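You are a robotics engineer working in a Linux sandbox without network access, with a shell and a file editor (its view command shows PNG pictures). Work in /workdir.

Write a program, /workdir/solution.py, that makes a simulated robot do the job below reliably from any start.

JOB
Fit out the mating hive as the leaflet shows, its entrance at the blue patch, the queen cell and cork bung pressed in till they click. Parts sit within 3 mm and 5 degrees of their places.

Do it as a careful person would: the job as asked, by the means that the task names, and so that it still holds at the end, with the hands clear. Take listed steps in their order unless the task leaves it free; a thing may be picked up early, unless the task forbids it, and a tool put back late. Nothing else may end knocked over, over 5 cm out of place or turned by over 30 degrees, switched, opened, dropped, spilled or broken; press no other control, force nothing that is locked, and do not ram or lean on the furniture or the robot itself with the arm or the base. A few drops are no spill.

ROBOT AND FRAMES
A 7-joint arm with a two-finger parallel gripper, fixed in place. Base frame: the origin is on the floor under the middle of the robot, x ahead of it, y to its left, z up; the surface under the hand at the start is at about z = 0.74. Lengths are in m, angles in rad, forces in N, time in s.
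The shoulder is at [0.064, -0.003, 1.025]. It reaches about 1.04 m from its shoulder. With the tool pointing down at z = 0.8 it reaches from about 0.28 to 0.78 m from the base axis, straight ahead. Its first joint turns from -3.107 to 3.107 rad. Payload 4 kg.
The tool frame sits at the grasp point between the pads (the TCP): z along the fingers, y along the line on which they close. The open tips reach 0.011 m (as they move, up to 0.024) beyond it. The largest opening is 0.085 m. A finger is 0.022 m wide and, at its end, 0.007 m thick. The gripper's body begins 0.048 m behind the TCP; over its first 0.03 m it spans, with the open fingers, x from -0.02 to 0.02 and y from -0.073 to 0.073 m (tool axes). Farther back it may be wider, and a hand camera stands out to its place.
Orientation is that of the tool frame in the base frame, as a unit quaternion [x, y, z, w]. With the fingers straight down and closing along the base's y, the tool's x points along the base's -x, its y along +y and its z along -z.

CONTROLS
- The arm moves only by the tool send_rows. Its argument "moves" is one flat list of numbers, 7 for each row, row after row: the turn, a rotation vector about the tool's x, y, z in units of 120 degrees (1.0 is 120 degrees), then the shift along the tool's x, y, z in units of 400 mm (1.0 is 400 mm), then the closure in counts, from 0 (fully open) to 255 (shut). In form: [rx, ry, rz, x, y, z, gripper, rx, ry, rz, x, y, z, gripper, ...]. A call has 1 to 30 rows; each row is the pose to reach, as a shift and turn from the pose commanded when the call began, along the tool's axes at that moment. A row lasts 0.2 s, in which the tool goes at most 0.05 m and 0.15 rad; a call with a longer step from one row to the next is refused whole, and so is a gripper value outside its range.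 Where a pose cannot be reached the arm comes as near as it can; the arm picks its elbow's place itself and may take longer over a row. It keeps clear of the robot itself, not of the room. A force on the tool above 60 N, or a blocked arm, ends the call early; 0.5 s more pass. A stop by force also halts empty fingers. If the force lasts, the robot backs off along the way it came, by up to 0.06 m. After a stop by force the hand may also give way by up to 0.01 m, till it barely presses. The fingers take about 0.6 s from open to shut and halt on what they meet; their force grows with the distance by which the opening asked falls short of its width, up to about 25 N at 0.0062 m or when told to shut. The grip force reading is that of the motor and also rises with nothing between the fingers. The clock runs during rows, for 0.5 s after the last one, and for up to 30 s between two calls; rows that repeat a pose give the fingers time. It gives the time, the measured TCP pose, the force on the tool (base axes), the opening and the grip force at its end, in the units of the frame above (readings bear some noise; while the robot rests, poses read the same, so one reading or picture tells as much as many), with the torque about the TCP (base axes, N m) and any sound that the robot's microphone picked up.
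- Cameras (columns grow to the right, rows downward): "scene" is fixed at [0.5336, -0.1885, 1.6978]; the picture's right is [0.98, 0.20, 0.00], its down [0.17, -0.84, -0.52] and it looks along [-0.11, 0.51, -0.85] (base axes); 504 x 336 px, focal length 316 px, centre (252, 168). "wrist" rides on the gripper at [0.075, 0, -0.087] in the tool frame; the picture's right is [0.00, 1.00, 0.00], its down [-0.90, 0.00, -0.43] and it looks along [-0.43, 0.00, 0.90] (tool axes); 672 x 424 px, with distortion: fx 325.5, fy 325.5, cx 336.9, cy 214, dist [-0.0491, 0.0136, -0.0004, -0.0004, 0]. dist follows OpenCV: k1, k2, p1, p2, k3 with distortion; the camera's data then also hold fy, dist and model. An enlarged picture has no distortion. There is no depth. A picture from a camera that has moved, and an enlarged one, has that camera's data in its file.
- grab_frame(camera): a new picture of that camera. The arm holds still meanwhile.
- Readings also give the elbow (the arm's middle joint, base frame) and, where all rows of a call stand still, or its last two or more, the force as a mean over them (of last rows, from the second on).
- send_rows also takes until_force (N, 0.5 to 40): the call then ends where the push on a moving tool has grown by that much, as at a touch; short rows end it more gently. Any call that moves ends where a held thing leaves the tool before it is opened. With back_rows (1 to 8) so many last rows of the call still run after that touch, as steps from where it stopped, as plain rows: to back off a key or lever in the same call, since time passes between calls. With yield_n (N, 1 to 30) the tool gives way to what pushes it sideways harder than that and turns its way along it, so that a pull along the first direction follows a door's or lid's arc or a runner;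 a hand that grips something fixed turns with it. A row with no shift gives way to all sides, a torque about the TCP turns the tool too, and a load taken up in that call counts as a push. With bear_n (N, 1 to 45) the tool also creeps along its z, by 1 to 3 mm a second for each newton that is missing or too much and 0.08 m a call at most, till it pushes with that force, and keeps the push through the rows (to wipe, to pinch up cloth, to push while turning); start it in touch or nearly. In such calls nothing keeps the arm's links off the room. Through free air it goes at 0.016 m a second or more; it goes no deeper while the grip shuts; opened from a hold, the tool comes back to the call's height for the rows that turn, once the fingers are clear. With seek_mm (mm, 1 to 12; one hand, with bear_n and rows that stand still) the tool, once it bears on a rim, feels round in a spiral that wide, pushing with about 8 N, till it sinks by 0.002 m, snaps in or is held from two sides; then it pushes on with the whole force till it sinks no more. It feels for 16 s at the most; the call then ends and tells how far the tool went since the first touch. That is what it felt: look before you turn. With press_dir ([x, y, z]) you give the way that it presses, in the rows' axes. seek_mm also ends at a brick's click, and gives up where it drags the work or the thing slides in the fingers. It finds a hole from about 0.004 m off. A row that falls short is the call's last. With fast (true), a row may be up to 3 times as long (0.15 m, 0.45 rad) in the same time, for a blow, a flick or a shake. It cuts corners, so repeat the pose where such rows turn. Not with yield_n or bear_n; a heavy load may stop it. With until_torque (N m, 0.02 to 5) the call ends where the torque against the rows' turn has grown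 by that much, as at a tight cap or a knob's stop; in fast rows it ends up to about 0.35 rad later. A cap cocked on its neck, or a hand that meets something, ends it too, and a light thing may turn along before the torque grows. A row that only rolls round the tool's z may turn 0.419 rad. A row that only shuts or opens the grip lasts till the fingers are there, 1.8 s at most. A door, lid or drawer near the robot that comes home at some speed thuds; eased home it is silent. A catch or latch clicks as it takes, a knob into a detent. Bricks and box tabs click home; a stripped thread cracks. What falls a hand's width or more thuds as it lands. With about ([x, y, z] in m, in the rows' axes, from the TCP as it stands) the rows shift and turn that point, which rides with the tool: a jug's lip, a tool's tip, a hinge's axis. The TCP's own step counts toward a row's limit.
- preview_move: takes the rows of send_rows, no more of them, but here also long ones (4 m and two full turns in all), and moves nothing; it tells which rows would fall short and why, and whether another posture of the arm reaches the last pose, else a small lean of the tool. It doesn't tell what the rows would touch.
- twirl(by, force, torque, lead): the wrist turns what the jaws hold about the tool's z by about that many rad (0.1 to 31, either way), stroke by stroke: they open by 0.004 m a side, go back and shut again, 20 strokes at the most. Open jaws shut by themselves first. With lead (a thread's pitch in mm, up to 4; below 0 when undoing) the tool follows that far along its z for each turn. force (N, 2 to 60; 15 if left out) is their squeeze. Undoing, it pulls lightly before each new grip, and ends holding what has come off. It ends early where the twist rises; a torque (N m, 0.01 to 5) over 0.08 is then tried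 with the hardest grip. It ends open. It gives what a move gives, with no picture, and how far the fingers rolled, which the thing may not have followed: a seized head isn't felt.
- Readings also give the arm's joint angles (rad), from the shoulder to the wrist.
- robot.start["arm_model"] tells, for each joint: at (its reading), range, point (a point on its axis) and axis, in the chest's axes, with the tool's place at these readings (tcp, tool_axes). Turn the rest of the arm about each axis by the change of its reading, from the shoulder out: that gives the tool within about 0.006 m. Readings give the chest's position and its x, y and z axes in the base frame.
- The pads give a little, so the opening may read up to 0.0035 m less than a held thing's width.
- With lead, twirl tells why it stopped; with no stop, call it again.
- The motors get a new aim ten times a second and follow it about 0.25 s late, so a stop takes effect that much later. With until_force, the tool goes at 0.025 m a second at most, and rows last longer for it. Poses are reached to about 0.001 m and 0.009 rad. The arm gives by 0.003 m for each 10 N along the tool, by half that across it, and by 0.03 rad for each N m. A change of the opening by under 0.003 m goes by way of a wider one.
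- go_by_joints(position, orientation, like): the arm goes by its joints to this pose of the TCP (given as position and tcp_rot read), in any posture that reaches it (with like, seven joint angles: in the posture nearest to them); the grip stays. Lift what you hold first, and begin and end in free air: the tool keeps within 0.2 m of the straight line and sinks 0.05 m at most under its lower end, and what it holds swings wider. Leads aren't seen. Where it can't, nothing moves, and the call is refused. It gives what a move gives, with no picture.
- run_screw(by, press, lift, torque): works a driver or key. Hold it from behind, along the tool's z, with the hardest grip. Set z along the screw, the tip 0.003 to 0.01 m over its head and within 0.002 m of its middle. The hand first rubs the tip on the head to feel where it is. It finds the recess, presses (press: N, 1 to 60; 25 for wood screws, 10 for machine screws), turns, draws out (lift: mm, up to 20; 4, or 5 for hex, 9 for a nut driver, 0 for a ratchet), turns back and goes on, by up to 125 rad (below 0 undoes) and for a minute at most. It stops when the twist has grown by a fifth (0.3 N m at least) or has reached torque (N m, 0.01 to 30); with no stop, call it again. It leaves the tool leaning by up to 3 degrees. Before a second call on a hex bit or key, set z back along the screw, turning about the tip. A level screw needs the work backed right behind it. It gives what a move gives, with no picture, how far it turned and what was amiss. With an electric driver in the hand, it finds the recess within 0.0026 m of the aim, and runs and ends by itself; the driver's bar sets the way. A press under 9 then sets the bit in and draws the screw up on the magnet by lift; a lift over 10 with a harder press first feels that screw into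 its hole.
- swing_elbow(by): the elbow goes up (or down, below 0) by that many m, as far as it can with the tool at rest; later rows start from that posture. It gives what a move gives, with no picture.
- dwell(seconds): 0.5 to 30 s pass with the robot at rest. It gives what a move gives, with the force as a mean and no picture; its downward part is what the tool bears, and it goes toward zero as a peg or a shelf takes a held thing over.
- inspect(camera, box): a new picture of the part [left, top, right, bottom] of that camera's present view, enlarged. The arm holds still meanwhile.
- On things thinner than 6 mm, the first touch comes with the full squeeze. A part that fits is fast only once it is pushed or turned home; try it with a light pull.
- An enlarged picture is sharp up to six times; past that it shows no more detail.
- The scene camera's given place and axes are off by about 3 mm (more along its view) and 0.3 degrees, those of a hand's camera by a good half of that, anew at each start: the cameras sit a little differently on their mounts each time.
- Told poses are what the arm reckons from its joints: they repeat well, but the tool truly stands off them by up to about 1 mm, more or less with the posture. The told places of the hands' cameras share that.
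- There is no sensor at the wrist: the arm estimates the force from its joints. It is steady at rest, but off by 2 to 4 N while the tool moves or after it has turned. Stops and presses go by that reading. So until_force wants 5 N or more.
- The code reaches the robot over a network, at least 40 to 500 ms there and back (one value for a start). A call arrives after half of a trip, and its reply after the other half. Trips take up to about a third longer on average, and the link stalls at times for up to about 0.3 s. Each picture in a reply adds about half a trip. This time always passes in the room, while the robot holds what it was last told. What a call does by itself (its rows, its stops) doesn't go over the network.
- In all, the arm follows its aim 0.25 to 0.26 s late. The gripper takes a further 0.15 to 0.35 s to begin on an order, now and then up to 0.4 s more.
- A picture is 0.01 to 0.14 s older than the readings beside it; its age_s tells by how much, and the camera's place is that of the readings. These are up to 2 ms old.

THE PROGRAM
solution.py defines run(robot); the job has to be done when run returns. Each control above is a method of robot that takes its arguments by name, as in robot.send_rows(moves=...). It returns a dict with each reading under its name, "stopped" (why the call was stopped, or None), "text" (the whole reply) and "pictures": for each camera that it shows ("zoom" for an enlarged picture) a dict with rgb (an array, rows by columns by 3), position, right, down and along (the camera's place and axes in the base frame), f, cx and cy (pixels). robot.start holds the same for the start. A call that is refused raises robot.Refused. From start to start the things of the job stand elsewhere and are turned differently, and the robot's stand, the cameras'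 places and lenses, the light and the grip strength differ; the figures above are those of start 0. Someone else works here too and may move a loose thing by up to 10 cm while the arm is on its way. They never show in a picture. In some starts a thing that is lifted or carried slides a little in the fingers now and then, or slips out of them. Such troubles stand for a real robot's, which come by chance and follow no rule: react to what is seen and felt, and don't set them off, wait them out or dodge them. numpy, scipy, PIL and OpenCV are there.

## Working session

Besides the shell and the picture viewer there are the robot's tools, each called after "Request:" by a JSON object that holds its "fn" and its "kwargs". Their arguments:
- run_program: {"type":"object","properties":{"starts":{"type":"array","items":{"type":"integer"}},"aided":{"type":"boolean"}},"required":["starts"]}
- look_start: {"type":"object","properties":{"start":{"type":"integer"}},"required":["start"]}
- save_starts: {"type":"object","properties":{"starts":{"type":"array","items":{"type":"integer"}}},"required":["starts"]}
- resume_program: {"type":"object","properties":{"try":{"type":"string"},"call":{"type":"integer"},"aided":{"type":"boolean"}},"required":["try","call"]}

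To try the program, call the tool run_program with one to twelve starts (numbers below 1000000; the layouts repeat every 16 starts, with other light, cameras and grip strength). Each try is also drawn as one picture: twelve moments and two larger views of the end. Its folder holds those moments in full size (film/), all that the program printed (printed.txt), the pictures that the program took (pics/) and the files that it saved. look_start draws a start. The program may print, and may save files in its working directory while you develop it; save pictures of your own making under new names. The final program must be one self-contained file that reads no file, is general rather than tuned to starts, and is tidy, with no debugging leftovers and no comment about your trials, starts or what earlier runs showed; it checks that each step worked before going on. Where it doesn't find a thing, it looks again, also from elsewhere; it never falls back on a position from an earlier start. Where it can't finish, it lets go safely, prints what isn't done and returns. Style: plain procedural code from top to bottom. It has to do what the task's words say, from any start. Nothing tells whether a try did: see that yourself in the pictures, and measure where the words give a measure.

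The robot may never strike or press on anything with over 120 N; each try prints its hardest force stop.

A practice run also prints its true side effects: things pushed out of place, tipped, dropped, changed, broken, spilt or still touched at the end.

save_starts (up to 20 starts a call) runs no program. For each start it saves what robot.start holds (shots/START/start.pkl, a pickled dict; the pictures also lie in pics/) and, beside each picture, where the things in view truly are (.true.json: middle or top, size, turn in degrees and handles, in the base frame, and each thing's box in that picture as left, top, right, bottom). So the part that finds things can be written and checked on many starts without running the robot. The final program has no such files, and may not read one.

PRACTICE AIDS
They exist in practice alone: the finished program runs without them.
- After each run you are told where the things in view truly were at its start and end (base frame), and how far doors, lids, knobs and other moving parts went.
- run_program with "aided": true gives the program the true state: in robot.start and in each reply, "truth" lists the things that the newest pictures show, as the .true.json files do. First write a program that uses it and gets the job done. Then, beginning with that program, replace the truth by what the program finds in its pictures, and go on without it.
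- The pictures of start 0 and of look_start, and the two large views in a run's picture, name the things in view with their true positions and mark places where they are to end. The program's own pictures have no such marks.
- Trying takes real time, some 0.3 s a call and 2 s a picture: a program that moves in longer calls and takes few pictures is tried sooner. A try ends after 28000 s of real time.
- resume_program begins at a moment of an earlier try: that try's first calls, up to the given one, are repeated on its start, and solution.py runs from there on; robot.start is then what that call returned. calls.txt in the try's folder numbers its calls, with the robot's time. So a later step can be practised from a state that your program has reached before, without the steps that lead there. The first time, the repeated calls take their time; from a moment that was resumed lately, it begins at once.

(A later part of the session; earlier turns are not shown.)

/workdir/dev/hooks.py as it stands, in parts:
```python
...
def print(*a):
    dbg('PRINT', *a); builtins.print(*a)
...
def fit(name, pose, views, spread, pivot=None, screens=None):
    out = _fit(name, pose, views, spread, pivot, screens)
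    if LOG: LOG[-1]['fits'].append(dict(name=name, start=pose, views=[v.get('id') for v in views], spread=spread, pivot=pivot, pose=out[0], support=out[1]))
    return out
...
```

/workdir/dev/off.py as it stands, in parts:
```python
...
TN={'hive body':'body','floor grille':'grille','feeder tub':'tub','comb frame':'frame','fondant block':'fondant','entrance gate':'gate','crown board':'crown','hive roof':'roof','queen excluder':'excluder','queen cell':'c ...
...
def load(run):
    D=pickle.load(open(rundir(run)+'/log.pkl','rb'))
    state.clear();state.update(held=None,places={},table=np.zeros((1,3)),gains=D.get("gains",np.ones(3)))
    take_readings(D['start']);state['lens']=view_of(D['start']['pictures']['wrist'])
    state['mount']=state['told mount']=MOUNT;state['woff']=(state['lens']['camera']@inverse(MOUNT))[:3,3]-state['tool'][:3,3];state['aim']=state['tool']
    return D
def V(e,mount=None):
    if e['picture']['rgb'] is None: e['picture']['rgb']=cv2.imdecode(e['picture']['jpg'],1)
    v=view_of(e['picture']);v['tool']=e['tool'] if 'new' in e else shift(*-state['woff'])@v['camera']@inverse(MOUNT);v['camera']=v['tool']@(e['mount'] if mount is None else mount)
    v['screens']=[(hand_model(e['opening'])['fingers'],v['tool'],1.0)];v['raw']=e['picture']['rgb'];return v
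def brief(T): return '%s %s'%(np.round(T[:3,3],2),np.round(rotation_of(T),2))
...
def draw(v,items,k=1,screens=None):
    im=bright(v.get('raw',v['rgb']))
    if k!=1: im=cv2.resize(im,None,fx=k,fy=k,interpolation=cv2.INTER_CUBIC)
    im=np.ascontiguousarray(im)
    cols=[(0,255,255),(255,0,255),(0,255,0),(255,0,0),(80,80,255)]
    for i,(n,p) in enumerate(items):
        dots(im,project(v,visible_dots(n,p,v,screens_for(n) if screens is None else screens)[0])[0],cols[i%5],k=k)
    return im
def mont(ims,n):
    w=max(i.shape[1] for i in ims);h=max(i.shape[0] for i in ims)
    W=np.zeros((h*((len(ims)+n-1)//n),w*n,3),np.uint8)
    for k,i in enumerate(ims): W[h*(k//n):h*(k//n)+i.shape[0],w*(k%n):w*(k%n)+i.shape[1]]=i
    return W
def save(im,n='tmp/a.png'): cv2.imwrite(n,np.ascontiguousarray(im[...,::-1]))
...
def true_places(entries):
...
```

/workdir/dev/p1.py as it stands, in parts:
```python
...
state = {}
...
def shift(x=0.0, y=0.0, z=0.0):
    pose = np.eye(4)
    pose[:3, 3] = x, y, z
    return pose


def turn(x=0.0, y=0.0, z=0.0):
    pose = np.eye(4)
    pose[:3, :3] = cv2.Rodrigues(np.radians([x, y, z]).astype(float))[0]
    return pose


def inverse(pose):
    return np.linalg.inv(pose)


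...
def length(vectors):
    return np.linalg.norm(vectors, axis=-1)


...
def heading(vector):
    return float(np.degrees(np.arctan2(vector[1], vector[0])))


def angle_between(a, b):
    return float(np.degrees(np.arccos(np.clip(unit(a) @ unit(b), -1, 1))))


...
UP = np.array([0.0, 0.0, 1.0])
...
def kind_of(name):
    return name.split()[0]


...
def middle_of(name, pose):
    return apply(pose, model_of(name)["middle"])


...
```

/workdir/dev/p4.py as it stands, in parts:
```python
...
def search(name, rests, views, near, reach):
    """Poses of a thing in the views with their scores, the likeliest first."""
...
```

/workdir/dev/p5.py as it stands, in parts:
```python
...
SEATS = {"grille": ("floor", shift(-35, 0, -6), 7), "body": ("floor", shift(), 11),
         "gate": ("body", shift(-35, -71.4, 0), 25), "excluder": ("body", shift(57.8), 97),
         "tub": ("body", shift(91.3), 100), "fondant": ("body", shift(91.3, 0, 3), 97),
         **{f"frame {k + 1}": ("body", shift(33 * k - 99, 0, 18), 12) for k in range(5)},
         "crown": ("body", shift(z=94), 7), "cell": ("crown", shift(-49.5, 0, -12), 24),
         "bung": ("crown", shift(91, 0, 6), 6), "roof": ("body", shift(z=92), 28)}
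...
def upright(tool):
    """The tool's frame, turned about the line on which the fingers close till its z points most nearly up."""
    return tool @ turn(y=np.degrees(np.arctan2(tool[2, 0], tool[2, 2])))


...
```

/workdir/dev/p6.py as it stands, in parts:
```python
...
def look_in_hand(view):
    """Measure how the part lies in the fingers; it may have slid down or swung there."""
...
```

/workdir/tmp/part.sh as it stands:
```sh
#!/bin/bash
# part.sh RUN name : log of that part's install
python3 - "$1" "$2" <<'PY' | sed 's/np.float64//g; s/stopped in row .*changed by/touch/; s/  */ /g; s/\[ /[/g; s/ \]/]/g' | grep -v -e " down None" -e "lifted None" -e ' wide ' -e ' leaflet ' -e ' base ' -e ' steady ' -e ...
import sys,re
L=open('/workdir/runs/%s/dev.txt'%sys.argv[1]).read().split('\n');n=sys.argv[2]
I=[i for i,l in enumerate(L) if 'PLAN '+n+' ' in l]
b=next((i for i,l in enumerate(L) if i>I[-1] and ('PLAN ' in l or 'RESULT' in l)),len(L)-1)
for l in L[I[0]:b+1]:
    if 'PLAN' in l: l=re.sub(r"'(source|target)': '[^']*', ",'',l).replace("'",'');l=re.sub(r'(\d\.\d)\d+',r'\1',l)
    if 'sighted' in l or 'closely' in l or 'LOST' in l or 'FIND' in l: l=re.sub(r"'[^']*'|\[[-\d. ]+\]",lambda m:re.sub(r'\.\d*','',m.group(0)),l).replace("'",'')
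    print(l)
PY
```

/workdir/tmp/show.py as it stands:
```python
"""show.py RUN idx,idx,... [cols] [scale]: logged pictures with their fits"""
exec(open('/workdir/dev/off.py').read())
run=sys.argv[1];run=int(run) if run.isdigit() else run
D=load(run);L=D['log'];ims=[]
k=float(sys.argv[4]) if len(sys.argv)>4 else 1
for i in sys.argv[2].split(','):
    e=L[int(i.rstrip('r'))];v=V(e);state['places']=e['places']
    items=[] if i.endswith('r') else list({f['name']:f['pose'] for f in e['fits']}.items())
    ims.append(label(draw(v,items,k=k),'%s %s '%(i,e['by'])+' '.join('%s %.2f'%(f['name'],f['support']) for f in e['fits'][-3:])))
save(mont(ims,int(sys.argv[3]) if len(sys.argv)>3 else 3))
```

```bash
cd /workdir; export OMP_NUM_THREADS=1 OPENBLAS_NUM_THREADS=1; cat > tmp/tr.py <<'E'
"""tr.py RUN name a b: truth of a part (against its true seat) and my estimate, per picture"""
exec(open('/workdir/dev/off.py').read())
run,n,a,b=sys.argv[1:5];D=load(run);L=D['log'];first=true_places(L[:24]);R=turn(z=heading(D['places']['floor'][:3,0]))
h=shift(*np.mean([(shift(*first['frame %d'%(k+1)][:3,3])@R@shift(-195-40*k,0,22))[:3,3] for k in range(5)],0))@R
P={'floor':h}
for k,(bb,p,_) in SEATS.items(): P[k]=P[bb]@p
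m=middle_of(n,P[n]);last=None
for i in range(int(a),min(int(b)+1,len(L))):
    e=L[i];ts=sorted([t for t in e['truth'] or [] if TN.get(t['name'])==kind_of(n)],key=lambda t:length(np.array(t['centre'])*1000-m))
    tb=[t for t in e['truth'] or [] if t['name']=='hive body']
    s=''
    if ts: s='true %s yaw %.0f tilt %d'%(((np.array(ts[0]['centre'])*1000-m)@h[:3,:3]).round(1),(ts[0]['yaw']-heading(h[:3,0])+90)%180-90,ts[0]['tilt'])
    if e['held'] and e['held'][0]==n: s+=' held %s'%((middle_of(n,e['tool']@e['held'][1])-m)@h[:3,:3]).round(1)
    if tb and 'body' in e['places']: s+=' body true %s est %s'%(((np.array(tb[0]['centre'])*1000-middle_of('body',h))@h[:3,:3]).round(1),brief(inverse(h)@e['places']['body']))
    if s!=last: print(i,e['by'],s)
    last=s
E
python3 tmp/tr.py 026_start124 tub 54 90; python3 tmp/tr.py 026_start123 gate 33 35; python3 tmp/tr.py 026_start125 excluder 53 64; python3 tmp/tr.py 026_start125 excluder 78 80
python3 tmp/show.py 026_start126 14 1; cp tmp/a.png tmp/b1.png;  python3 tmp/show.py 026_start123 34 1; cp tmp/a.png tmp/b2.png; python3 tmp/show.py 026_start125 54 1; cp tmp/a.png tmp/b3.png; python3 tmp/show.py 026_start124 63 1; python3 -c "
import cv2,numpy as np
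I=[cv2.resize(cv2.imread('tmp/%s.png'%n),(672,424)) for n in ('b1','b2','b3','a')];cv2.imwrite('tmp/a.png',np.vstack([np.hstack(I[:2]),np.hstack(I[2:])]))"
```

```text
54 look_at_work true [ -0.   -0.8 117. ] yaw -0 tilt 0 held [ -0.4  -1.2 117.6] body true [0.8 0.  0. ] est [ 0.24 -0.9   0.12] [-0.13 -0.12  0.13]
55 side_by_side true [0.7 1.3 0. ] yaw -0 tilt 0 body true [0.8 0.  0. ] est [ 0.5  -0.88  0.27] [-0.13 -0.1   0.1 ]
59 side_by_side true [2.1 1.3 0. ] yaw -0 tilt 0 body true [0.8 0.  0. ] est [ 0.74 -0.73  0.32] [-0.14 -0.1   0.07]
61 side_by_side true [ 2.1 -0.1  0. ] yaw -0 tilt 0 body true [0.8 0.  0. ] est [ 0.74 -0.73  0.32] [-0.14 -0.1   0.07]
63 side_by_side true [-0.  -0.8  0. ] yaw -0 tilt 0 body true [0.8 0.  0. ] est [ 0.74 -0.73  0.32] [-0.14 -0.1   0.07]
68 side_by_side true [-0.  -0.8  0. ] yaw -0 tilt 0 body true [0.8 0.  0. ] est [ 0.58 -0.25  0.32] [-0.15 -0.09  0.02]
73 insert true [-0.  -0.8  0. ] yaw -0 tilt 0 body true [0.8 0.  0. ] est [ 0.55 -0.4   0.04] [-0.14 -0.07  0.04]
75 insert true [-0.  -0.8  0. ] yaw -0 tilt 0 body true [0.8 0.  0. ] est [ 0.51 -0.66  0.03] [-0.15 -0.06  0.17]
77 insert true [-0.  -0.8  0. ] yaw -0 tilt 0 body true [0.8 0.  0. ] est [ 0.53 -0.68 -0.09] [-0.16 -0.04  0.25]
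79 insert true [-0.  -2.2  0. ] yaw -0 tilt 0 body true [ 0.8 -1.4  1. ] est [ 0.6  -0.6  -0.08] [-0.17 -0.03  0.26]
80 look_at_work true [-0.  -3.7  0. ] yaw -0 tilt 0 body true [ 1.5 -0.7  0. ] est [ 0.6  -0.6  -0.08] [-0.17 -0.03  0.26]
81 side_by_side true [-0.  -3.7  0. ] yaw -0 tilt 0 body true [ 1.5 -0.7  0. ] est [ 0.73 -1.05 -0.04] [-0.16 -0.01  0.  ]
86 insert true [-0.  -3.7  0. ] yaw -0 tilt 0 body true [ 1.5 -0.7  0. ] est [ 0.82 -1.42 -0.18] [-0.17 -0.   -0.01]
88 insert true [-0.  -3.7  0. ] yaw -0 tilt 0 body true [ 1.5 -0.7  0. ] est [ 0.56 -1.19 -0.19] [-0.16  0.01 -0.  ]
33 look_at_work true [  1.1  -8.9 115. ] yaw -0 tilt 0 held [  1.2  -8.5 115. ] body true [ 0.1 -0.4  0. ] est [ 0.59 -0.42 -0.18] [-0.03 -0.03  0.09]
34 look_at_work true [ 1.1 -8.9 38. ] yaw -0 tilt 0 held [ 1.  -8.9 38.6] body true [ 0.1 -0.4  0. ] est [ 0.4  -0.48 -0.19] [-0.05 -0.03  0.11]
35 side_by_side true [  -3.1 -109.3  -53. ] yaw 18 tilt 90 body true [ 0.1 -0.4  0. ] est [ 0.42 -0.5  -0.23] [-0.06 -0.04  0.13]
53 look_at_work true [ -0.    0.6 115. ] yaw -0 tilt 2 held [  0.1   0.7 114.7] body true [-0.2  1.4  0. ] est [0.25 0.73 0.28] [0.02 0.08 0.  ]
54 insert true [-0.   2.1 86. ] yaw -0 tilt 3 held [ 0.5  1.3 84.6] body true [0.5 0.7 0. ] est [ 0.38  0.82 -0.1 ] [ 0.01  0.08 -0.  ]
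55 look_at_work true [ -0.    3.5 116. ] yaw -0 tilt 3 held [  0.4   1.2 114.5] body true [0.5 0.7 0. ] est [ 0.38  0.82 -0.1 ] [ 0.01  0.08 -0.  ]
56 insert true [-0.   3.5 85. ] yaw -0 tilt 3 held [ 0.5  1.  83.4] body true [0.5 0.7 0. ] est [ 0.19  0.54 -0.26] [0.01 0.09 0.  ]
57 look_at_work true [ -0.7   4.2 117. ] yaw -0 tilt 4 held [  0.4   1.1 114.5] body true [-0.9  0.7  0. ] est [ 0.19  0.54 -0.26] [0.01 0.09 0.  ]
58 insert true [-1.4  4.9 85. ] yaw -0 tilt 4 held [-0.1  2.6 82.3] body true [-0.9  0.7  0. ] est [-0.8   0.61 -0.4 ] [0.01 0.09 0.1 ]
59 look_at_work true [ -2.1   2.8 117. ] yaw -0 tilt 4 held [ -0.7  -0.2 114.5] body true [-0.9  0.7  0. ] est [-0.8   0.61 -0.4 ] [0.01 0.09 0.1 ]
60 insert true [-2.1  2.8 85. ] yaw -0 tilt 4 held [-0.4 -0.3 81.7] body true [-0.9  0.7  0. ] est [-0.91  0.52 -0.42] [0.01 0.1  0.11]
61 look_at_work true [ -1.4   3.5 117. ] yaw -0 tilt 4 held [ -0.4   0.6 114.3] body true [-0.9  0.7  0. ] est [-0.91  0.52 -0.42] [0.01 0.1  0.11]
62 insert true [-1.4  3.5 84. ] yaw -0 tilt 4 held [ 0.4  0.1 81.4] body true [-0.9  0.7  0. ] est [-1.06  0.36 -0.38] [-0.    0.1   0.03]
63 look_at_work true [ -2.9   3.5 114. ] yaw -0 tilt 4 held [ -1.4  -0.1 114.1] body true [-0.9  0.7  0. ] est [-1.06  0.36 -0.38] [-0.    0.1   0.03]
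64 insert true [-3.6  1.4 88. ] yaw -0 tilt 2 held [-2.1 -1.1 85.2] body true [-0.9  0.7  0. ] est [-1.02  0.58 -0.28] [-0.01  0.11  0.08]
78 look_at_work true [ -1.4   2.1 114. ] yaw -0 tilt 0 held [ -0.6   1.2 115.4] body true [-0.9  0.7  0. ] est [-1.02  0.58 -0.28] [-0.01  0.11  0.08]
79 side_by_side true [-0.   2.1  0. ] yaw -0 tilt 0 body true [0.5 0.7 0. ] est [-0.25  0.8  -0.21] [-0.    0.12 -0.09]
```

View /workdir/tmp/a.png

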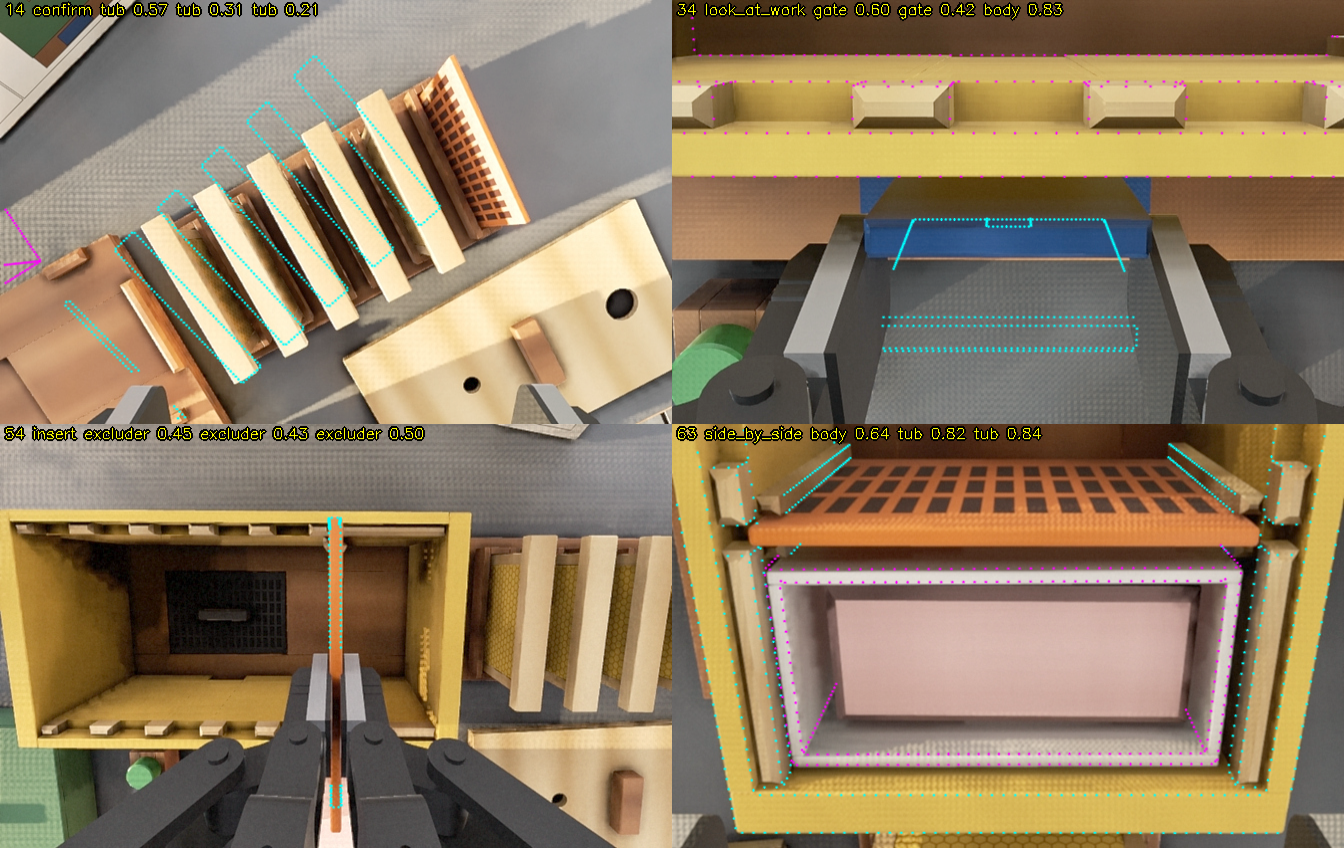

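```bash
cd /workdir; export OMP_NUM_THREADS=1 OPENBLAS_NUM_THREADS=1; tmp/part.sh 026_start124 "frame 2" | cut -c1-150; python3 tmp/tr.py 026_start124 "frame 2" 72 81 | cut -c1-100; sed -n '/^def excluder_model/,/^def [a-df-z]/p;/^def frame_model/,/^def [a-eg-z]/p;/^def body_model/,/^def [c-z]/p;/^def combs_model/,/^def [d-z]/p' dev/p1.py; grep -n "^RACK" -A1 dev/p1.py;  grep -n '"combs"' dev/p1.py | head -1; cat tmp/bench.py tmp/coll.py
```

```text
[402 678s p69] PLAN frame 2 {pose: [-0. 0. 97.4] [127.2 127.2 0.], width: 18, cost: (14.3), name: frame 2, opening: 27, room: 4.5, height: 0, seated: 
[410 690s p71] seen frame 2 [0.8 1.7 1.5] [-0.35 0.02 -0.1] 0.73 joints [33. 45. -2. 73. 1. 62. 11.]
[414 695s p71] shut 18.0 44.7 [0. -0.3 0.3] [0.2 -0.4 0.08] [0.5 -0.4 -1.1]
[419 704s p72] in hand frame 2 [-0.1 1.1 0.5] [1.43 0.03 0.05] 0.81 5
[426 714s p72] inserted touch 0 [0.5 -0.4 -2.2] [0.14 -0.03 -0.25] [-0.7 -0.9 1.7] False
[428 715s p73] in hand frame 2 [-0. 0.8 0.1] [0.62 0.02 -0.07] 0.82 5
[432 720s p74] in hand frame 2 [-0.4 -0.5 0.] [-0.38 0.32 -0.03] 0.86 5
[439 730s p74] inserted touch 0 [0.1 0.2 -2.] [0.21 0.25 -0.03] [-0.1 -0.4 0.7] False
[441 731s p75] in hand frame 2 [0. -0.8 0.5] [-0.17 -0.01 -0.03] 0.88 5
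[445 735s p76] in hand frame 2 [-0.1 0.7 -1.2] [0.25 0.04 -0.01] 0.82 5
[450 742s p76] inserted touch 0 [1.2 0. -9.6] [0.16 -0.06 0.2] [-0.7 -1.1 1.6] False
[452 744s p77] in hand frame 2 [-0. 1.3 1.1] [0.25 0.03 -0.03] 0.7 5
[456 748s p78] in hand frame 2 [0.1 10.2 4.3] [-2.57 -0.04 -0.03] 0.61 33
[461 756s p78] inserted None 6 [5.8 0.4 -18.9] [0.37 1.2 0.01] [7.4 8.1 15.7] False
[463 757s p79] in hand frame 2 [0.2 -12.6 -3.5] [1.02 -0.12 0.08] 0.76 33
[468 766s p80] in hand frame 2 [0.4 3.8 -1.3] [2.92 -0.26 -0.03] 0.69 5
[475 774s p80] inserted None 1 [-0.7 0.9 -1.9] [0.17 -0.12 0.07] [-1.6 2.3 0.8] False
[486 787s p82] SEATED frame 2 [1.5 -0.7 0.8] [-0.31 -0.45 0.12] [0.59] (0.964735516372796, (0.995))
[487 787s p82] PLAN frame 3 {pose: [-0. 0. 97.4] [127.2 127.2 0.], width: 18, cost: (14.3), name: frame 3, opening: 27, room: 4.5, height: 0, seated: 
72 look_at_work true [ 1.  -1.4 28. ] yaw -0 tilt 1 held [ 0.9 -1.3 29.6] body true [0.8 0.  0. ] es
73 insert true [ 1.  -1.4  0. ] yaw -0 tilt 0 held [ 0.6 -0.8  2.4] body true [0.8 0.  0. ] est [ 0.
74 look_at_work true [ 1.7 -2.1 28. ] yaw -0 tilt 1 held [ 0.9 -1.8 29.5] body true [0.8 0.  0. ] es
75 insert true [ 1.7 -0.7  1. ] yaw -0 tilt 1 held [ 0.7 -0.6  2.5] body true [0.8 0.  0. ] est [ 0.
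76 look_at_work true [ 1.  -1.4 27. ] yaw -0 tilt 1 held [ 0.6 -1.9 29.4] body true [0.8 0.  0. ] es
77 insert true [0.3 3.5 9. ] yaw -0 tilt 3 held [0.5 0.8 9.4] body true [0.8 0.  0. ] est [ 0.53 -0.
78 look_at_work true [ 1.  -1.4 28. ] yaw 1 tilt 3 held [ 0.9 -2.1 29.6] body true [0.8 0.  0. ] est
79 insert true [ 1.  -8.5 13. ] yaw -0 tilt 1 held [ 0.5  6.  19.1] body true [ 0.8 -1.4  1. ] est [
80 look_at_work true [ 1.7  0.7 27. ] yaw 1 tilt 3 held [ 1.4 -1.3 29.5] body true [ 1.5 -0.7  0. ] 
81 side_by_side true [ 1.7 -0.7  0. ] yaw -0 tilt 0 body true [ 1.5 -0.7  0. ] est [ 0.73 -1.05 -0.0
def body_model():
    solids = [box(-130, -119, -68, 68, 0, 100), box(119, 130, -68, 68, 0, 100)]
    edges = cage(centred(130, 68, 0), centred(130, 68, 100)) + outline(centred(119, 62, 100))
    spacers = [(x - 6.8, x + 6.8) for x in (-82.5, -49.5, -16.5, 16.5)] + [(-119, -108.7), (42.7, 54.5), (61, 119)]
    for side in (-1, 1):
        solids += [box(-130, 130, 62 * side, 68 * side, 0, 100), box(-130, 130, 56 * side, 68 * side, 0, 88)]
        edges += [((-119, 56 * side, z), (119, 56 * side, z)) for z in (0, 88)]
        for x0, x1 in spacers:
            solids.append(box(x0, x1, 56 * side, 63 * side, 87, 97))
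            edges += outline(rectangle(x0, x1, 56 * side, 62 * side, 96.5))[0:2]
            edges += [((x0, 56 * side, 96.5), (x0, 62 * side, 96.5))]
            edges += [((x, 56 * side, 88), (x, 56 * side, 96.5)) for x in (x0, x1)]
        for x0 in (51, 60.5):
            solids.append(box(x0, x0 + 4, 51 * side, 57 * side, 0, 86))
            edges += [((x, 51 * side, 0), (x, 51 * side, 83)) for x in (x0, x0 + 4)]
        solids.append(box(-35 + 22.7 * side, -35 + 28 * side, -78, -67, 0, 25))
        solids.append(box(-35 + 17 * side, -35 + 28 * side, -78, -75, 0, 25))
        edges += outline(rectangle(-35 + 17 * side, -35 + 28 * side, -78, -75, 25))
        edges += [((119 * side, -56, 0), (119 * side, 56, 0))]
    return model(solids, edges, spacing=2.8)


def slab_model(half_x, half_y, height, bevel, spacing, notch=()):
def frame_model():
    edges = cage(centred(9, 61, 70.6), centred(9, 61, 79.4)) + cage(centred(6, 50, 0), centred(6, 50, 70))
    edges += [((x, y, 6), (x, y, 70)) for x in (-6, 6) for y in (-42, 42)]
    return model([box(-9, 9, -61, 61, 70.4, 79.6), box(-6, 6, -50, 50, 0, 80)], edges, spacing=2.0, plain=True)


def crown_model():
274:RACK = {**{f"frame {k + 1}": shift(40 * k - 80) for k in range(5)}, "excluder": shift(124.7) @ turn(y=3)}
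275-MODELS["combs"] = model([solid(apply(pose, piece["corners"])) for name, pose in RACK.items()
275:MODELS["combs"] = model([solid(apply(pose, piece["corners"])) for name, pose in RACK.items()
"""bench.py hand|hover REGEX: error of fits from perturbed starts"""
exec(open('/workdir/dev/off.py').read())
import re,collections
def dbg(*a): pass
load('016_start49');E=pickle.load(open(os.environ.get('IH','tmp/ih.pkl'),'rb'))
for x in sys.argv[3:]: exec(x)
rng=np.random.default_rng(1);R=collections.defaultdict(list);t0=time.time()
for e in E:
    if not e['fits'] or e['by']!={'hand':'look_at_work','hover':'take'}[sys.argv[1]]: continue
    n=e['fits'][0]['name']
    if not re.search(sys.argv[2],n) or e['run']=='016_start55' and n!='grille' or e['run']=='016_start49' and e['i']>38: continue
    P=e['fits'][0]['start'];ts=[t for t in e['truth'] or [] if TN.get(t['name'])==kind_of(n)]
    if not ts: continue
    t=min(ts,key=lambda t:length(np.array(t['centre'])*1000-middle_of(n,P)));c=np.array(t['centre'])*1000
    if length(c-middle_of(n,P))>15: continue
    v=V(e);state['places']=dict(e['places']);state['tool']=e['tool']
    base=shift(z=(c-middle_of(n,P))[2]+.4)@P if abs((c-middle_of(n,P))[2]+.4)>1.5 and n!='body' else P
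    for k in range(4):
        if sys.argv[1]=='hand':
            state['held']=(n,inverse(e['tool'])@shift(z=(0,2.5,5.5,9)[k])@base)
            s=look_in_hand(v);Q=e['tool']@state['held'][1];ax=e['tool'][:3,:3]
        else:
            Q=shift(*rng.normal(size=2)*1.5*(k>0))@P@turn(z=rng.normal()*1.5*(k>0))
            s,Q=weigh(n,Q,[v],(3,3,1,2 if n=='excluder' else .6,2 if n=='excluder' else .6,3));ax=e['tool'][:3,:3]
        d=(middle_of(n,Q)-c)@ax;R[kind_of(n)].append([*d,s or 0,angle_between(Q[:3,2],UP)-t['tilt']])
        if length(d)>2.2 and os.environ.get('V'): print('  ',e['run'],e['i'],n,k,d.round(1),s)
for n,r in R.items():
    r=np.array(r);print('%-9s n%3d mean'%(n,len(r)),r[:,:3].mean(0),'sd',r[:,:3].std(0),'max %.1f'%length(r[:,:3]).max(),'>2.2: %d'%(length(r[:,:3])>2.2).sum(),'score min %.2f med %.2f'%(r[:,3].min(),np.median(r[:,3])),'tilt max %.1f'%abs(r[:,4]).max())
print('%.0f s'%(time.time()-t0))
"""collect in-hand and hover entries into tmp/ih.pkl"""
exec(open('/workdir/dev/off.py').read())
out=[]
for run in [p[:-8] for p in sorted(glob.glob(sys.argv[1]+'/log.pkl'))]:
    D=load(run);L=D['log']
    for i,e in enumerate(L):
        if e['by'] in('look_at_work','take','sits_right','insert','set_down'):
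            if e['picture']['rgb'] is not None:
                e['picture']['jpg']=cv2.imencode('.jpg',e['picture']['rgb'],[cv2.IMWRITE_JPEG_QUALITY,98,cv2.IMWRITE_JPEG_SAMPLING_FACTOR,cv2.IMWRITE_JPEG_SAMPLING_FACTOR_444])[1];e['picture']['rgb']=None
            out.append(dict(e,run=run[5:],i=i))
pickle.dump(out,open('tmp/ih.pkl','wb'));print(len(out))
```

```bash
cd /workdir; export OMP_NUM_THREADS=1 OPENBLAS_NUM_THREADS=1; python3 tmp/coll.py 'runs/02[3-6]_*'; sed -n '/^def slab_model/,/^def [a-rt-z]/p;/^def dotted/,/^def [a-ce-z]/p' dev/p1.py; grep -n 'slab_model(' dev/p1.py | tail -2; sed -n '/^def edge_profiles/,/^def fit/p' dev/p2.py
cat > tmp/b2.py <<'E'
"""b2.py REGEX [code]: replay in-hand looks with the logged prior; errors against truth"""
exec(open('/workdir/dev/off.py').read())
import re,collections
def dbg(*a): pass
load('016_start49');E=pickle.load(open('tmp/ih.pkl','rb'))
for x in sys.argv[2:]: exec(x)
R=collections.defaultdict(list);t0=time.time()
for e in E:
    if not e['held'] or not re.search(sys.argv[1],e['held'][0]): continue
    n=e['held'][0];P=e['tool']@e['held'][1];ts=[t for t in e['truth'] or [] if TN.get(t['name'])==kind_of(n)]
    if not ts: continue
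    t=min(ts,key=lambda t:length(np.array(t['centre'])*1000-middle_of(n,P)));c=np.array(t['centre'])*1000
    if length(c-middle_of(n,P))>30: continue
    v=V(e);state.update(places=dict(e['places']),tool=e['tool'],held=e['held'])
    s=look_in_hand(v);Q=e['tool']@state['held'][1];ax=upright(e['tool'])[:3,:3]
    d=(middle_of(n,Q)-c)@ax;dt=angle_between(Q[:3,2],UP)-t['tilt'];dt=min(dt,180-angle_between(Q[:3,2],UP)-t['tilt'],key=abs)
    R[kind_of(n)].append([*d,s,dt,*((c-middle_of(n,P))@ax)])
    if (length(d)>float(os.environ.get('V',99)) or length(c-middle_of(n,P))>float(os.environ.get('S',99))): print('  ',e['run'],e['i'],n,'err',d.round(1),'%.2f %.1f'%(s,dt),'slip',((c-middle_of(n,P))@ax).round(1))
for n,r in R.items():
    r=np.array(r);print('%-9s n%3d mean'%(n,len(r)),r[:,:3].mean(0),'sd',r[:,:3].std(0),'max %.1f'%length(r[:,:3]).max(),'>2.2: %d'%(length(r[:,:3])>2.2).sum(),'score min %.2f med %.2f'%(r[:,3].min(),np.median(r[:,3])),'tilt rms %.2f max %.1f'%(np.sqrt((r[:,4]**2).mean()),abs(r[:,4]).max()))
print('%.0f s'%(time.time()-t0))
E
(V=3 S=4 python3 tmp/b2.py 'frame' > tmp/o1.txt &  V=3 S=4 python3 tmp/b2.py '^[^f]|fond' > tmp/o2.txt; wait); cat tmp/o1.txt tmp/o2.txt
```

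```text
1503
def dotted(edges, spacing):
    """Points along edges, with the edges' directions."""
    points, ways = [np.zeros((0, 3))], [np.zeros((0, 3))]
    for a, b in np.array(edges, float).reshape(-1, 2, 3):
        count = max(1, int(length(b - a) / spacing))
        points.append(a + (b - a) * (np.arange(count)[:, None] + 0.5) / count)
        ways.append(np.tile(unit(b - a), (count, 1)))
    return np.concatenate(points), np.concatenate(ways)


def model(solids, edges=(), spacing=2.5, barrels=(), details=(), plain=False):
def slab_model(half_x, half_y, height, bevel, spacing, notch=()):
    """An upright block with bevels round its top and its foot."""
    foot, top = centred(half_x - bevel, half_y - bevel, 0), centred(half_x - bevel, half_y - bevel, height)
    low, high = centred(half_x, half_y, bevel), centred(half_x, half_y, height - bevel)
    cuts = [((x0, y, z0), (x1, y, z1)) for y in (-half_y, half_y) for (x0, z0), (x1, z1) in zip(notch, notch[1:])]
    return model([solid(foot, low, high, top)], cage(low, high) + cuts, spacing, details=outline(top, foot), plain=not notch)


def tub_model():
263:          "excluder": slab_model(2, 54.5, 96, 0.7, 2.0),
264:          "tub": tub_model(), "fondant": slab_model(18, 45, 80, 2.7, 2.0), "frame": frame_model(),
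def edge_profiles(name, view, points, ways, weights, pivot, spread, reach):
    """Look for edges across each model edge, and tell how the pose moves it."""
    pixels, depth = project(view, points)
    step = project(view, points + 0.1 * ways)[0] - pixels
    along = unit(step)
    across = along[:, ::-1] * (1, -1)
    rays = (pixels - view["centre"]) / view["focal"]
    pull = np.c_[across, -(across * rays).sum(1)] * (view["focal"] / depth)[:, None] @ view["camera"][:3, :3].T
    twist = np.cross(points - pivot[:3, 3], pull) * np.pi / 180
    slopes = np.c_[pull @ pivot[:3, :3], twist @ pivot[:3, :3]] * spread
    half = int(np.clip(reach * np.percentile(length(slopes), 90) + 6, 6, 90))
    offsets = np.arange(-half - 2, half + 3, dtype=float)
    lines = pixels[:, None] + across[:, None] * offsets[None, :, None]
    strip = sum(sample(view["rgb"], lines + along[:, None] * k) for k in (-3, -1.5, 0, 1.5, 3)) / 5
    rise = length(strip[:, 2:] - strip[:, :-2])
    left, here, right = rise[:, :-2], rise[:, 1:-1], rise[:, 2:]
    faint = 2.0 + 0.02 * strip[:, 2:-2].mean(2) + 1.2 * np.median(rise)
    strength = here ** 2 / (here ** 2 + faint ** 2) * ((here > left) & (here >= right)) * in_frame(view, lines[:, 2:-2], 2)
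    if model_of(name)["plain"]:
        strength *= 0.35 + 0.65 * coloured(name, sample(view["rgb"], lines[:, 2:-2] + 3 * across[:, None]))
    exact = offsets[2:-2] + (0.5 * (left - right) / np.minimum(left - 2 * here + right, -1e-6)).clip(-0.5, 0.5)
    return {"slopes": slopes, "strength": strength, "exact": exact, "half": half,
            "scale": np.median(length(pull)), "share": weights * (length(step) * 10 / length(pull)).clip(0.3, 1)}


def balance(profiles):
    """Give more weight to the few edges that alone tell of some move, such as the ends of a thin part."""
    slopes = np.concatenate([found["slopes"] / found["scale"] for found in profiles])
    shares = np.concatenate([found["share"] for found in profiles])
    doubt = np.linalg.inv(slopes.T * shares @ slopes + 5 * np.eye(6))
    usual = np.average((slopes @ doubt * slopes).sum(1), weights=shares)
    for found in profiles:
        slopes = found["slopes"] / found["scale"]
        found["share"] *= ((slopes @ doubt * slopes).sum(1) / usual).clip(0.3, 12)


def pull_to_edges(profiles, moves, home, blurs, trust):
    """Let trial moves of a pose slide to the nearest edges; gives moves, scores and the best one's firmness."""
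    for blur in blurs:
        tables = []
        for found in profiles:
            sigma = max(0.7, blur * found["scale"])
            weight = gaussian_filter1d(found["strength"], sigma, axis=1, mode="constant")
            target = gaussian_filter1d(found["strength"] * found["exact"], sigma, axis=1, mode="constant")
            tables.append((sigma, weight * sigma * 2.507, target / (weight + 1e-9)))
        for _ in range(3):
            firmness = np.tile(np.eye(6), (len(moves), 1, 1))
            drift = np.tile(home, (len(moves), 1))
            matched = np.zeros(len(moves))
            for found, (sigma, weight, target) in zip(profiles, tables):
                slopes, rows = found["slopes"], np.arange(len(found["slopes"]))
                columns = np.rint(moves @ slopes.T + found["half"]).astype(int).clip(0, 2 * found["half"])
                near = weight[rows, columns]
                matched += near.clip(0, 1) @ found["share"]
                near = near / (near + 0.3) * found["share"] * trust / sigma ** 2
                firmness += (near @ (slopes[:, :, None] * slopes[:, None]).reshape(-1, 36)).reshape(-1, 6, 6)
                drift += (near * target[rows, columns]) @ slopes
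            moves = np.linalg.solve(firmness, drift[..., None])[..., 0]
    best = np.argmax(matched * trust * 3 - 0.5 * ((moves - home) ** 2).sum(1))
    return moves[best], matched[best] / sum(found["share"].sum() for found in profiles), firmness[best]


def fit(name, pose, views, spread, pivot=None, screens=None):
   023_start95 72 frame 4 err [ 0.4 -0.4  1. ] 0.81 0.6 slip [ 0.1  0.2 -6.4]
   024_start107 80 frame 2 err [ 3.9  0.4 -0.9] 0.68 -2.4 slip [-3.2 -0.3  0.6]
   024_start107 81 frame 2 err [ 4.5  0.4 -4.2] 0.69 -1.5 slip [-4.2 -0.5  1.3]
   024_start107 82 frame 2 err [ 3.5  0.9 -3.8] 0.73 -1.7 slip [-4.4 -0.7  4.2]
   024_start107 83 frame 2 err [ 2.1  0.5 -2.1] 0.62 -2.5 slip [-3.7 -0.6  3.5]
   024_start107 84 frame 2 err [ 1.6  0.2 -4.3] 0.65 0.5 slip [-0.8 -0.1  2.2]
   024_start96 119 frame 1 err [ 3.6 -0.8  0.2] 0.66 -3.7 slip [-3.1  0.8  1.9]
   024_start96 167 frame 4 err [ 2.6 -0.9 -1.4] 0.74 0.2 slip [-3.5  0.6  1.1]
   024_start96 168 frame 4 err [ 4.  -0.1 -0.7] 0.72 -2.8 slip [-4.5  0.1  1.5]
   024_start96 169 frame 4 err [ 3.8  0.2 -5.6] 0.69 -0.5 slip [-2.6  0.3  1.1]
   024_start96 170 frame 4 err [ 4.7  0.3 -5.9] 0.59 -2.7 slip [-4.8 -0.3  6. ]
   024_start96 171 frame 4 err [ 4.5 -0.8 -5.4] 0.70 -2.7 slip [-4.7  0.8  5.5]
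   024_start96 172 frame 4 err [ 3.9  0.5 -5.5] 0.62 -2.7 slip [-4.  -0.4  5.7]
   024_start96 173 frame 4 err [ 4.6 -0.3 -5.8] 0.69 -2.0 slip [-4.   0.2  4.9]
   024_start96 174 frame 4 err [ 4.4  0.2 -4.6] 0.66 3.7 slip [-2.7 -0.1  5.9]
   024_start96 180 frame 5 err [ 5.4  0.3 -2.8] 0.68 -1.6 slip [-3.5  0.1  1.3]
   024_start96 181 frame 5 err [ 5.  -0.2 -5.1] 0.73 -3.8 slip [-6.5  0.1  3.1]
   024_start96 182 frame 5 err [ 5.3  0.5 -6.6] 0.57 -2.4 slip [-5.5 -0.4  6.9]
   024_start97 128 frame 2 err [-0.9 -0.4  1.7] 0.76 -1.3 slip [ 3.8  0.4 -1.2]
   026_start114 54 frame 1 err [-5.5  0.   3.2] 0.36 3.0 slip [-1.  -0.1  0.2]
   026_start114 55 frame 1 err [ 1.8  1.4 -3.1] 0.43 -3.6 slip [-2.9 -1.   0.3]
   026_start114 56 frame 1 err [2.1 0.2 2.5] 0.37 -2.7 slip [-2.2 -0.2 -1.1]
   026_start124 77 frame 2 err [ 3.4  0.6 -0.9] 0.65 -1.3 slip [-2.8 -0.2 -0.4]
   026_start124 78 frame 2 err [-11.4  -0.1   5.7] 0.61 0.2 slip [-0.7  0.1 -1.6]
   026_start124 79 frame 2 err [-1.2 -0.3  2.3] 0.76 1.1 slip [14.5  0.4 -6.1]
   026_start127 103 frame 4 err [ 0.9 -0.   3.2] 0.86 0.5 slip [-0.  0. -2.]
frame     n296 mean [ 0.29 -0.15  0.59] sd [1.37 0.5  1.45] max 12.7 >2.2: 43 score min 0.30 med 0.84 tilt rms 0.85 max 3.8
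81 s
   023_start87 27 body err [-0.3  0.7  0.2] 0.50 -0.1 slip [  3.7  -0.6 -13.7]
   023_start92 28 body err [ 0.3 -0.3  0.5] 0.62 -0.1 slip [-1.5  1.  -6.4]
   024_start103 63 gate err [-4.1 -0.2 -0.1] 0.65 -7.2 slip [4.3 0.2 0. ]
   024_start103 65 gate err [-5.2  0.7  0.6] 0.87 -2.4 slip [ 3.8 -0.7 -0.4]
   024_start97 45 gate err [-11.3  -0.6  -0.5] 0.86 0.0 slip [-0.5  0.6 -0.6]
   025_start111 115 crown err [-0.5 -0.  -0.4] 0.82 -0.1 slip [ 0.5  0.  -6.4]
   025_start112 28 body err [0.3 0.1 0.1] 0.61 -0.0 slip [ 3.4  0.  -8.9]
   026_start112 28 body err [ 0.2 -0.8  0.3] 0.62 0.1 slip [ 3.3  0.7 -9.4]
   026_start112 39 excluder err [ 2.5  0.2 -1.9] 0.69 2.0 slip [ 0.1 -0.1  0.8]
   026_start119 117 cell err [-0.5  0.2  0.7] 0.84 0.2 slip [ 0.9 -0.1 -5.9]
   026_start123 34 gate err [-15.8  -0.2   1.3] 0.69 1.3 slip [-0.   0.2 -0.6]
   026_start125 56 excluder err [ 2.6  1.2 -1.8] 0.77 -2.4 slip [-2.5 -0.6  1.6]
   026_start125 57 excluder err [ 2.7  1.2 -2.5] 0.74 -3.6 slip [-3.  -1.2  2.5]
   026_start125 58 excluder err [ 2.5  1.3 -2.9] 0.76 -3.3 slip [-2.3 -1.4  2.7]
   026_start125 59 excluder err [ 2.9  1.5 -2.8] 0.73 -3.9 slip [-3.  -1.5  2.5]
   026_start125 60 excluder err [ 2.8  1.8 -3.1] 0.77 -3.7 slip [-3.1 -1.8  3.3]
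   026_start125 61 excluder err [ 2.9  1.1 -3.1] 0.74 -3.7 slip [-2.9 -1.1  2.6]
   026_start125 62 excluder err [ 3.   2.  -2.2] 0.76 -3.7 slip [-3.4 -1.9  2.6]
   026_start125 63 excluder err [ 3.   1.4 -2. ] 0.74 -2.7 slip [-3.5 -1.5 -0.1]
   026_start125 64 excluder err [ 2.1  1.5 -2.2] 0.76 -1.2 slip [-2.4 -1.5  2.7]
grille    n 51 mean [ 0.61 -0.13 -0.01] sd [0.46 0.42 0.54] max 2.5 >2.2: 1 score min 0.61 med 0.77 tilt rms 0.39 max 0.9
body      n 51 mean [-0.04  0.   -0.06] sd [0.7  0.4  0.49] max 1.8 >2.2: 0 score min 0.50 med 0.67 tilt rms 0.43 max 0.8
gate      n129 mean [-0.19  0.06  0.41] sd [1.92 0.39 0.45] max 15.8 >2.2: 5 score min 0.50 med 0.73 tilt rms 1.47 max 7.5
excluder  n 56 mean [ 0.71  0.22 -0.16] sd [1.08 0.73 1.27] max 4.5 >2.2: 14 score min 0.52 med 0.73 tilt rms 1.60 max 3.9
tub       n 39 mean [ 0.24 -0.12  0.09] sd [0.33 0.51 0.43] max 1.4 >2.2: 0 score min 0.64 med 0.74 tilt rms 0.30 max 0.6
fondant   n 43 mean [ 0.26 -0.08  0.29] sd [0.36 0.39 0.4 ] max 1.3 >2.2: 0 score min 0.54 med 0.65 tilt rms 0.40 max 0.9
crown     n 33 mean [-0.02 -0.12  0.14] sd [0.47 0.48 0.35] max 1.5 >2.2: 0 score min 0.64 med 0.81 tilt rms 0.28 max 0.5
cell      n 40 mean [ 0.26 -0.04  0.37] sd [0.49 0.52 0.42] max 1.9 >2.2: 0 score min 0.62 med 0.78 tilt rms 0.49 max 2.3
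bung      n 34 mean [ 0.03 -0.06  0.53] sd [0.37 0.37 0.47] max 1.8 >2.2: 0 score min 0.72 med 0.82 tilt rms 0.64 max 1.7
roof      n 32 mean [ 0.01 -0.01 -0.48] sd [0.73 0.36 0.5 ] max 2.0 >2.2: 0 score min 0.63 med 0.78 tilt rms 0.32 max 0.6
130 s
```

```bash
cd /workdir; export OMP_NUM_THREADS=1 OPENBLAS_NUM_THREADS=1; sed -i 's/out.append(dict(e,run=run\[5:\],i=i))/out.append(dict(e,run=run[5:],i=i,gains=state["gains"]))/' tmp/coll.py; python3 tmp/coll.py 'runs/02[3-6]_*'; sed -i "s/held=e\['held'\])/held=e['held'],gains=e['gains'])/" tmp/b2.py
cat > tmp/v3.py <<'E'
exec(open('/workdir/dev/off.py').read())
def dbg(*a): pass
load('016_start49');E=pickle.load(open('tmp/ih.pkl','rb'));ims=[]
for run,i in [('024_start96',171),('024_start107',81),('026_start125',59),('024_start96',180),('024_start103',65),('026_start123',34)]:
    e=next(e for e in E if e['run']==run and e['i']==i);n=e['held'][0];P=e['tool']@e['held'][1]
    t=min([t for t in e['truth'] if TN.get(t['name'])==kind_of(n)],key=lambda t:length(np.array(t['centre'])*1000-middle_of(n,P)));c=np.array(t['centre'])*1000
    v=V(e);state.update(places=dict(e['places']),tool=e['tool'],held=e['held'],gains=e['gains'])
    s=look_in_hand(v);Q=e['tool']@state['held'][1];pv=upright(e['tool']@shift(z=15))
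    T=min((pv@turn(y=k)@inverse(pv)@P for k in np.arange(-12,12,.25)),key=lambda T:abs(min(angle_between(T[:3,2],UP),180-angle_between(T[:3,2],UP))-min(t['tilt'],180-t['tilt']))+.3*length((middle_of(n,T)-c)[:2]));T=shift(*(c-middle_of(n,T)))@T
    F,s2,_=fit(n,T,[v],(0.8, 0.3, 1.5, 1, 1.2, 0.5),pv);print(run,i,'%.2f from truth %.2f'%(s,s2),(middle_of(n,F)-c)@pv[:3,:3])
    ims.append(draw(v,[(n,Q),(n,F)],1.5)[:,280:730])
save(mont(ims,3))
E
python3 tmp/v3.py
```

```text
1503
024_start96 171 0.70 from truth 0.52 [-0.33 -0.18  0.03]
024_start107 81 0.69 from truth 0.76 [0.08 0.28 0.12]
026_start125 59 0.73 from truth 0.40 [0.36 0.66 0.31]
024_start96 180 0.68 from truth 0.67 [ 0.04 -0.03 -0.05]
024_start103 65 0.87 from truth 0.00 [0. 0. 0.]
026_start123 34 0.69 from truth 0.58 [ 0.02 -0.09  0.42]
```

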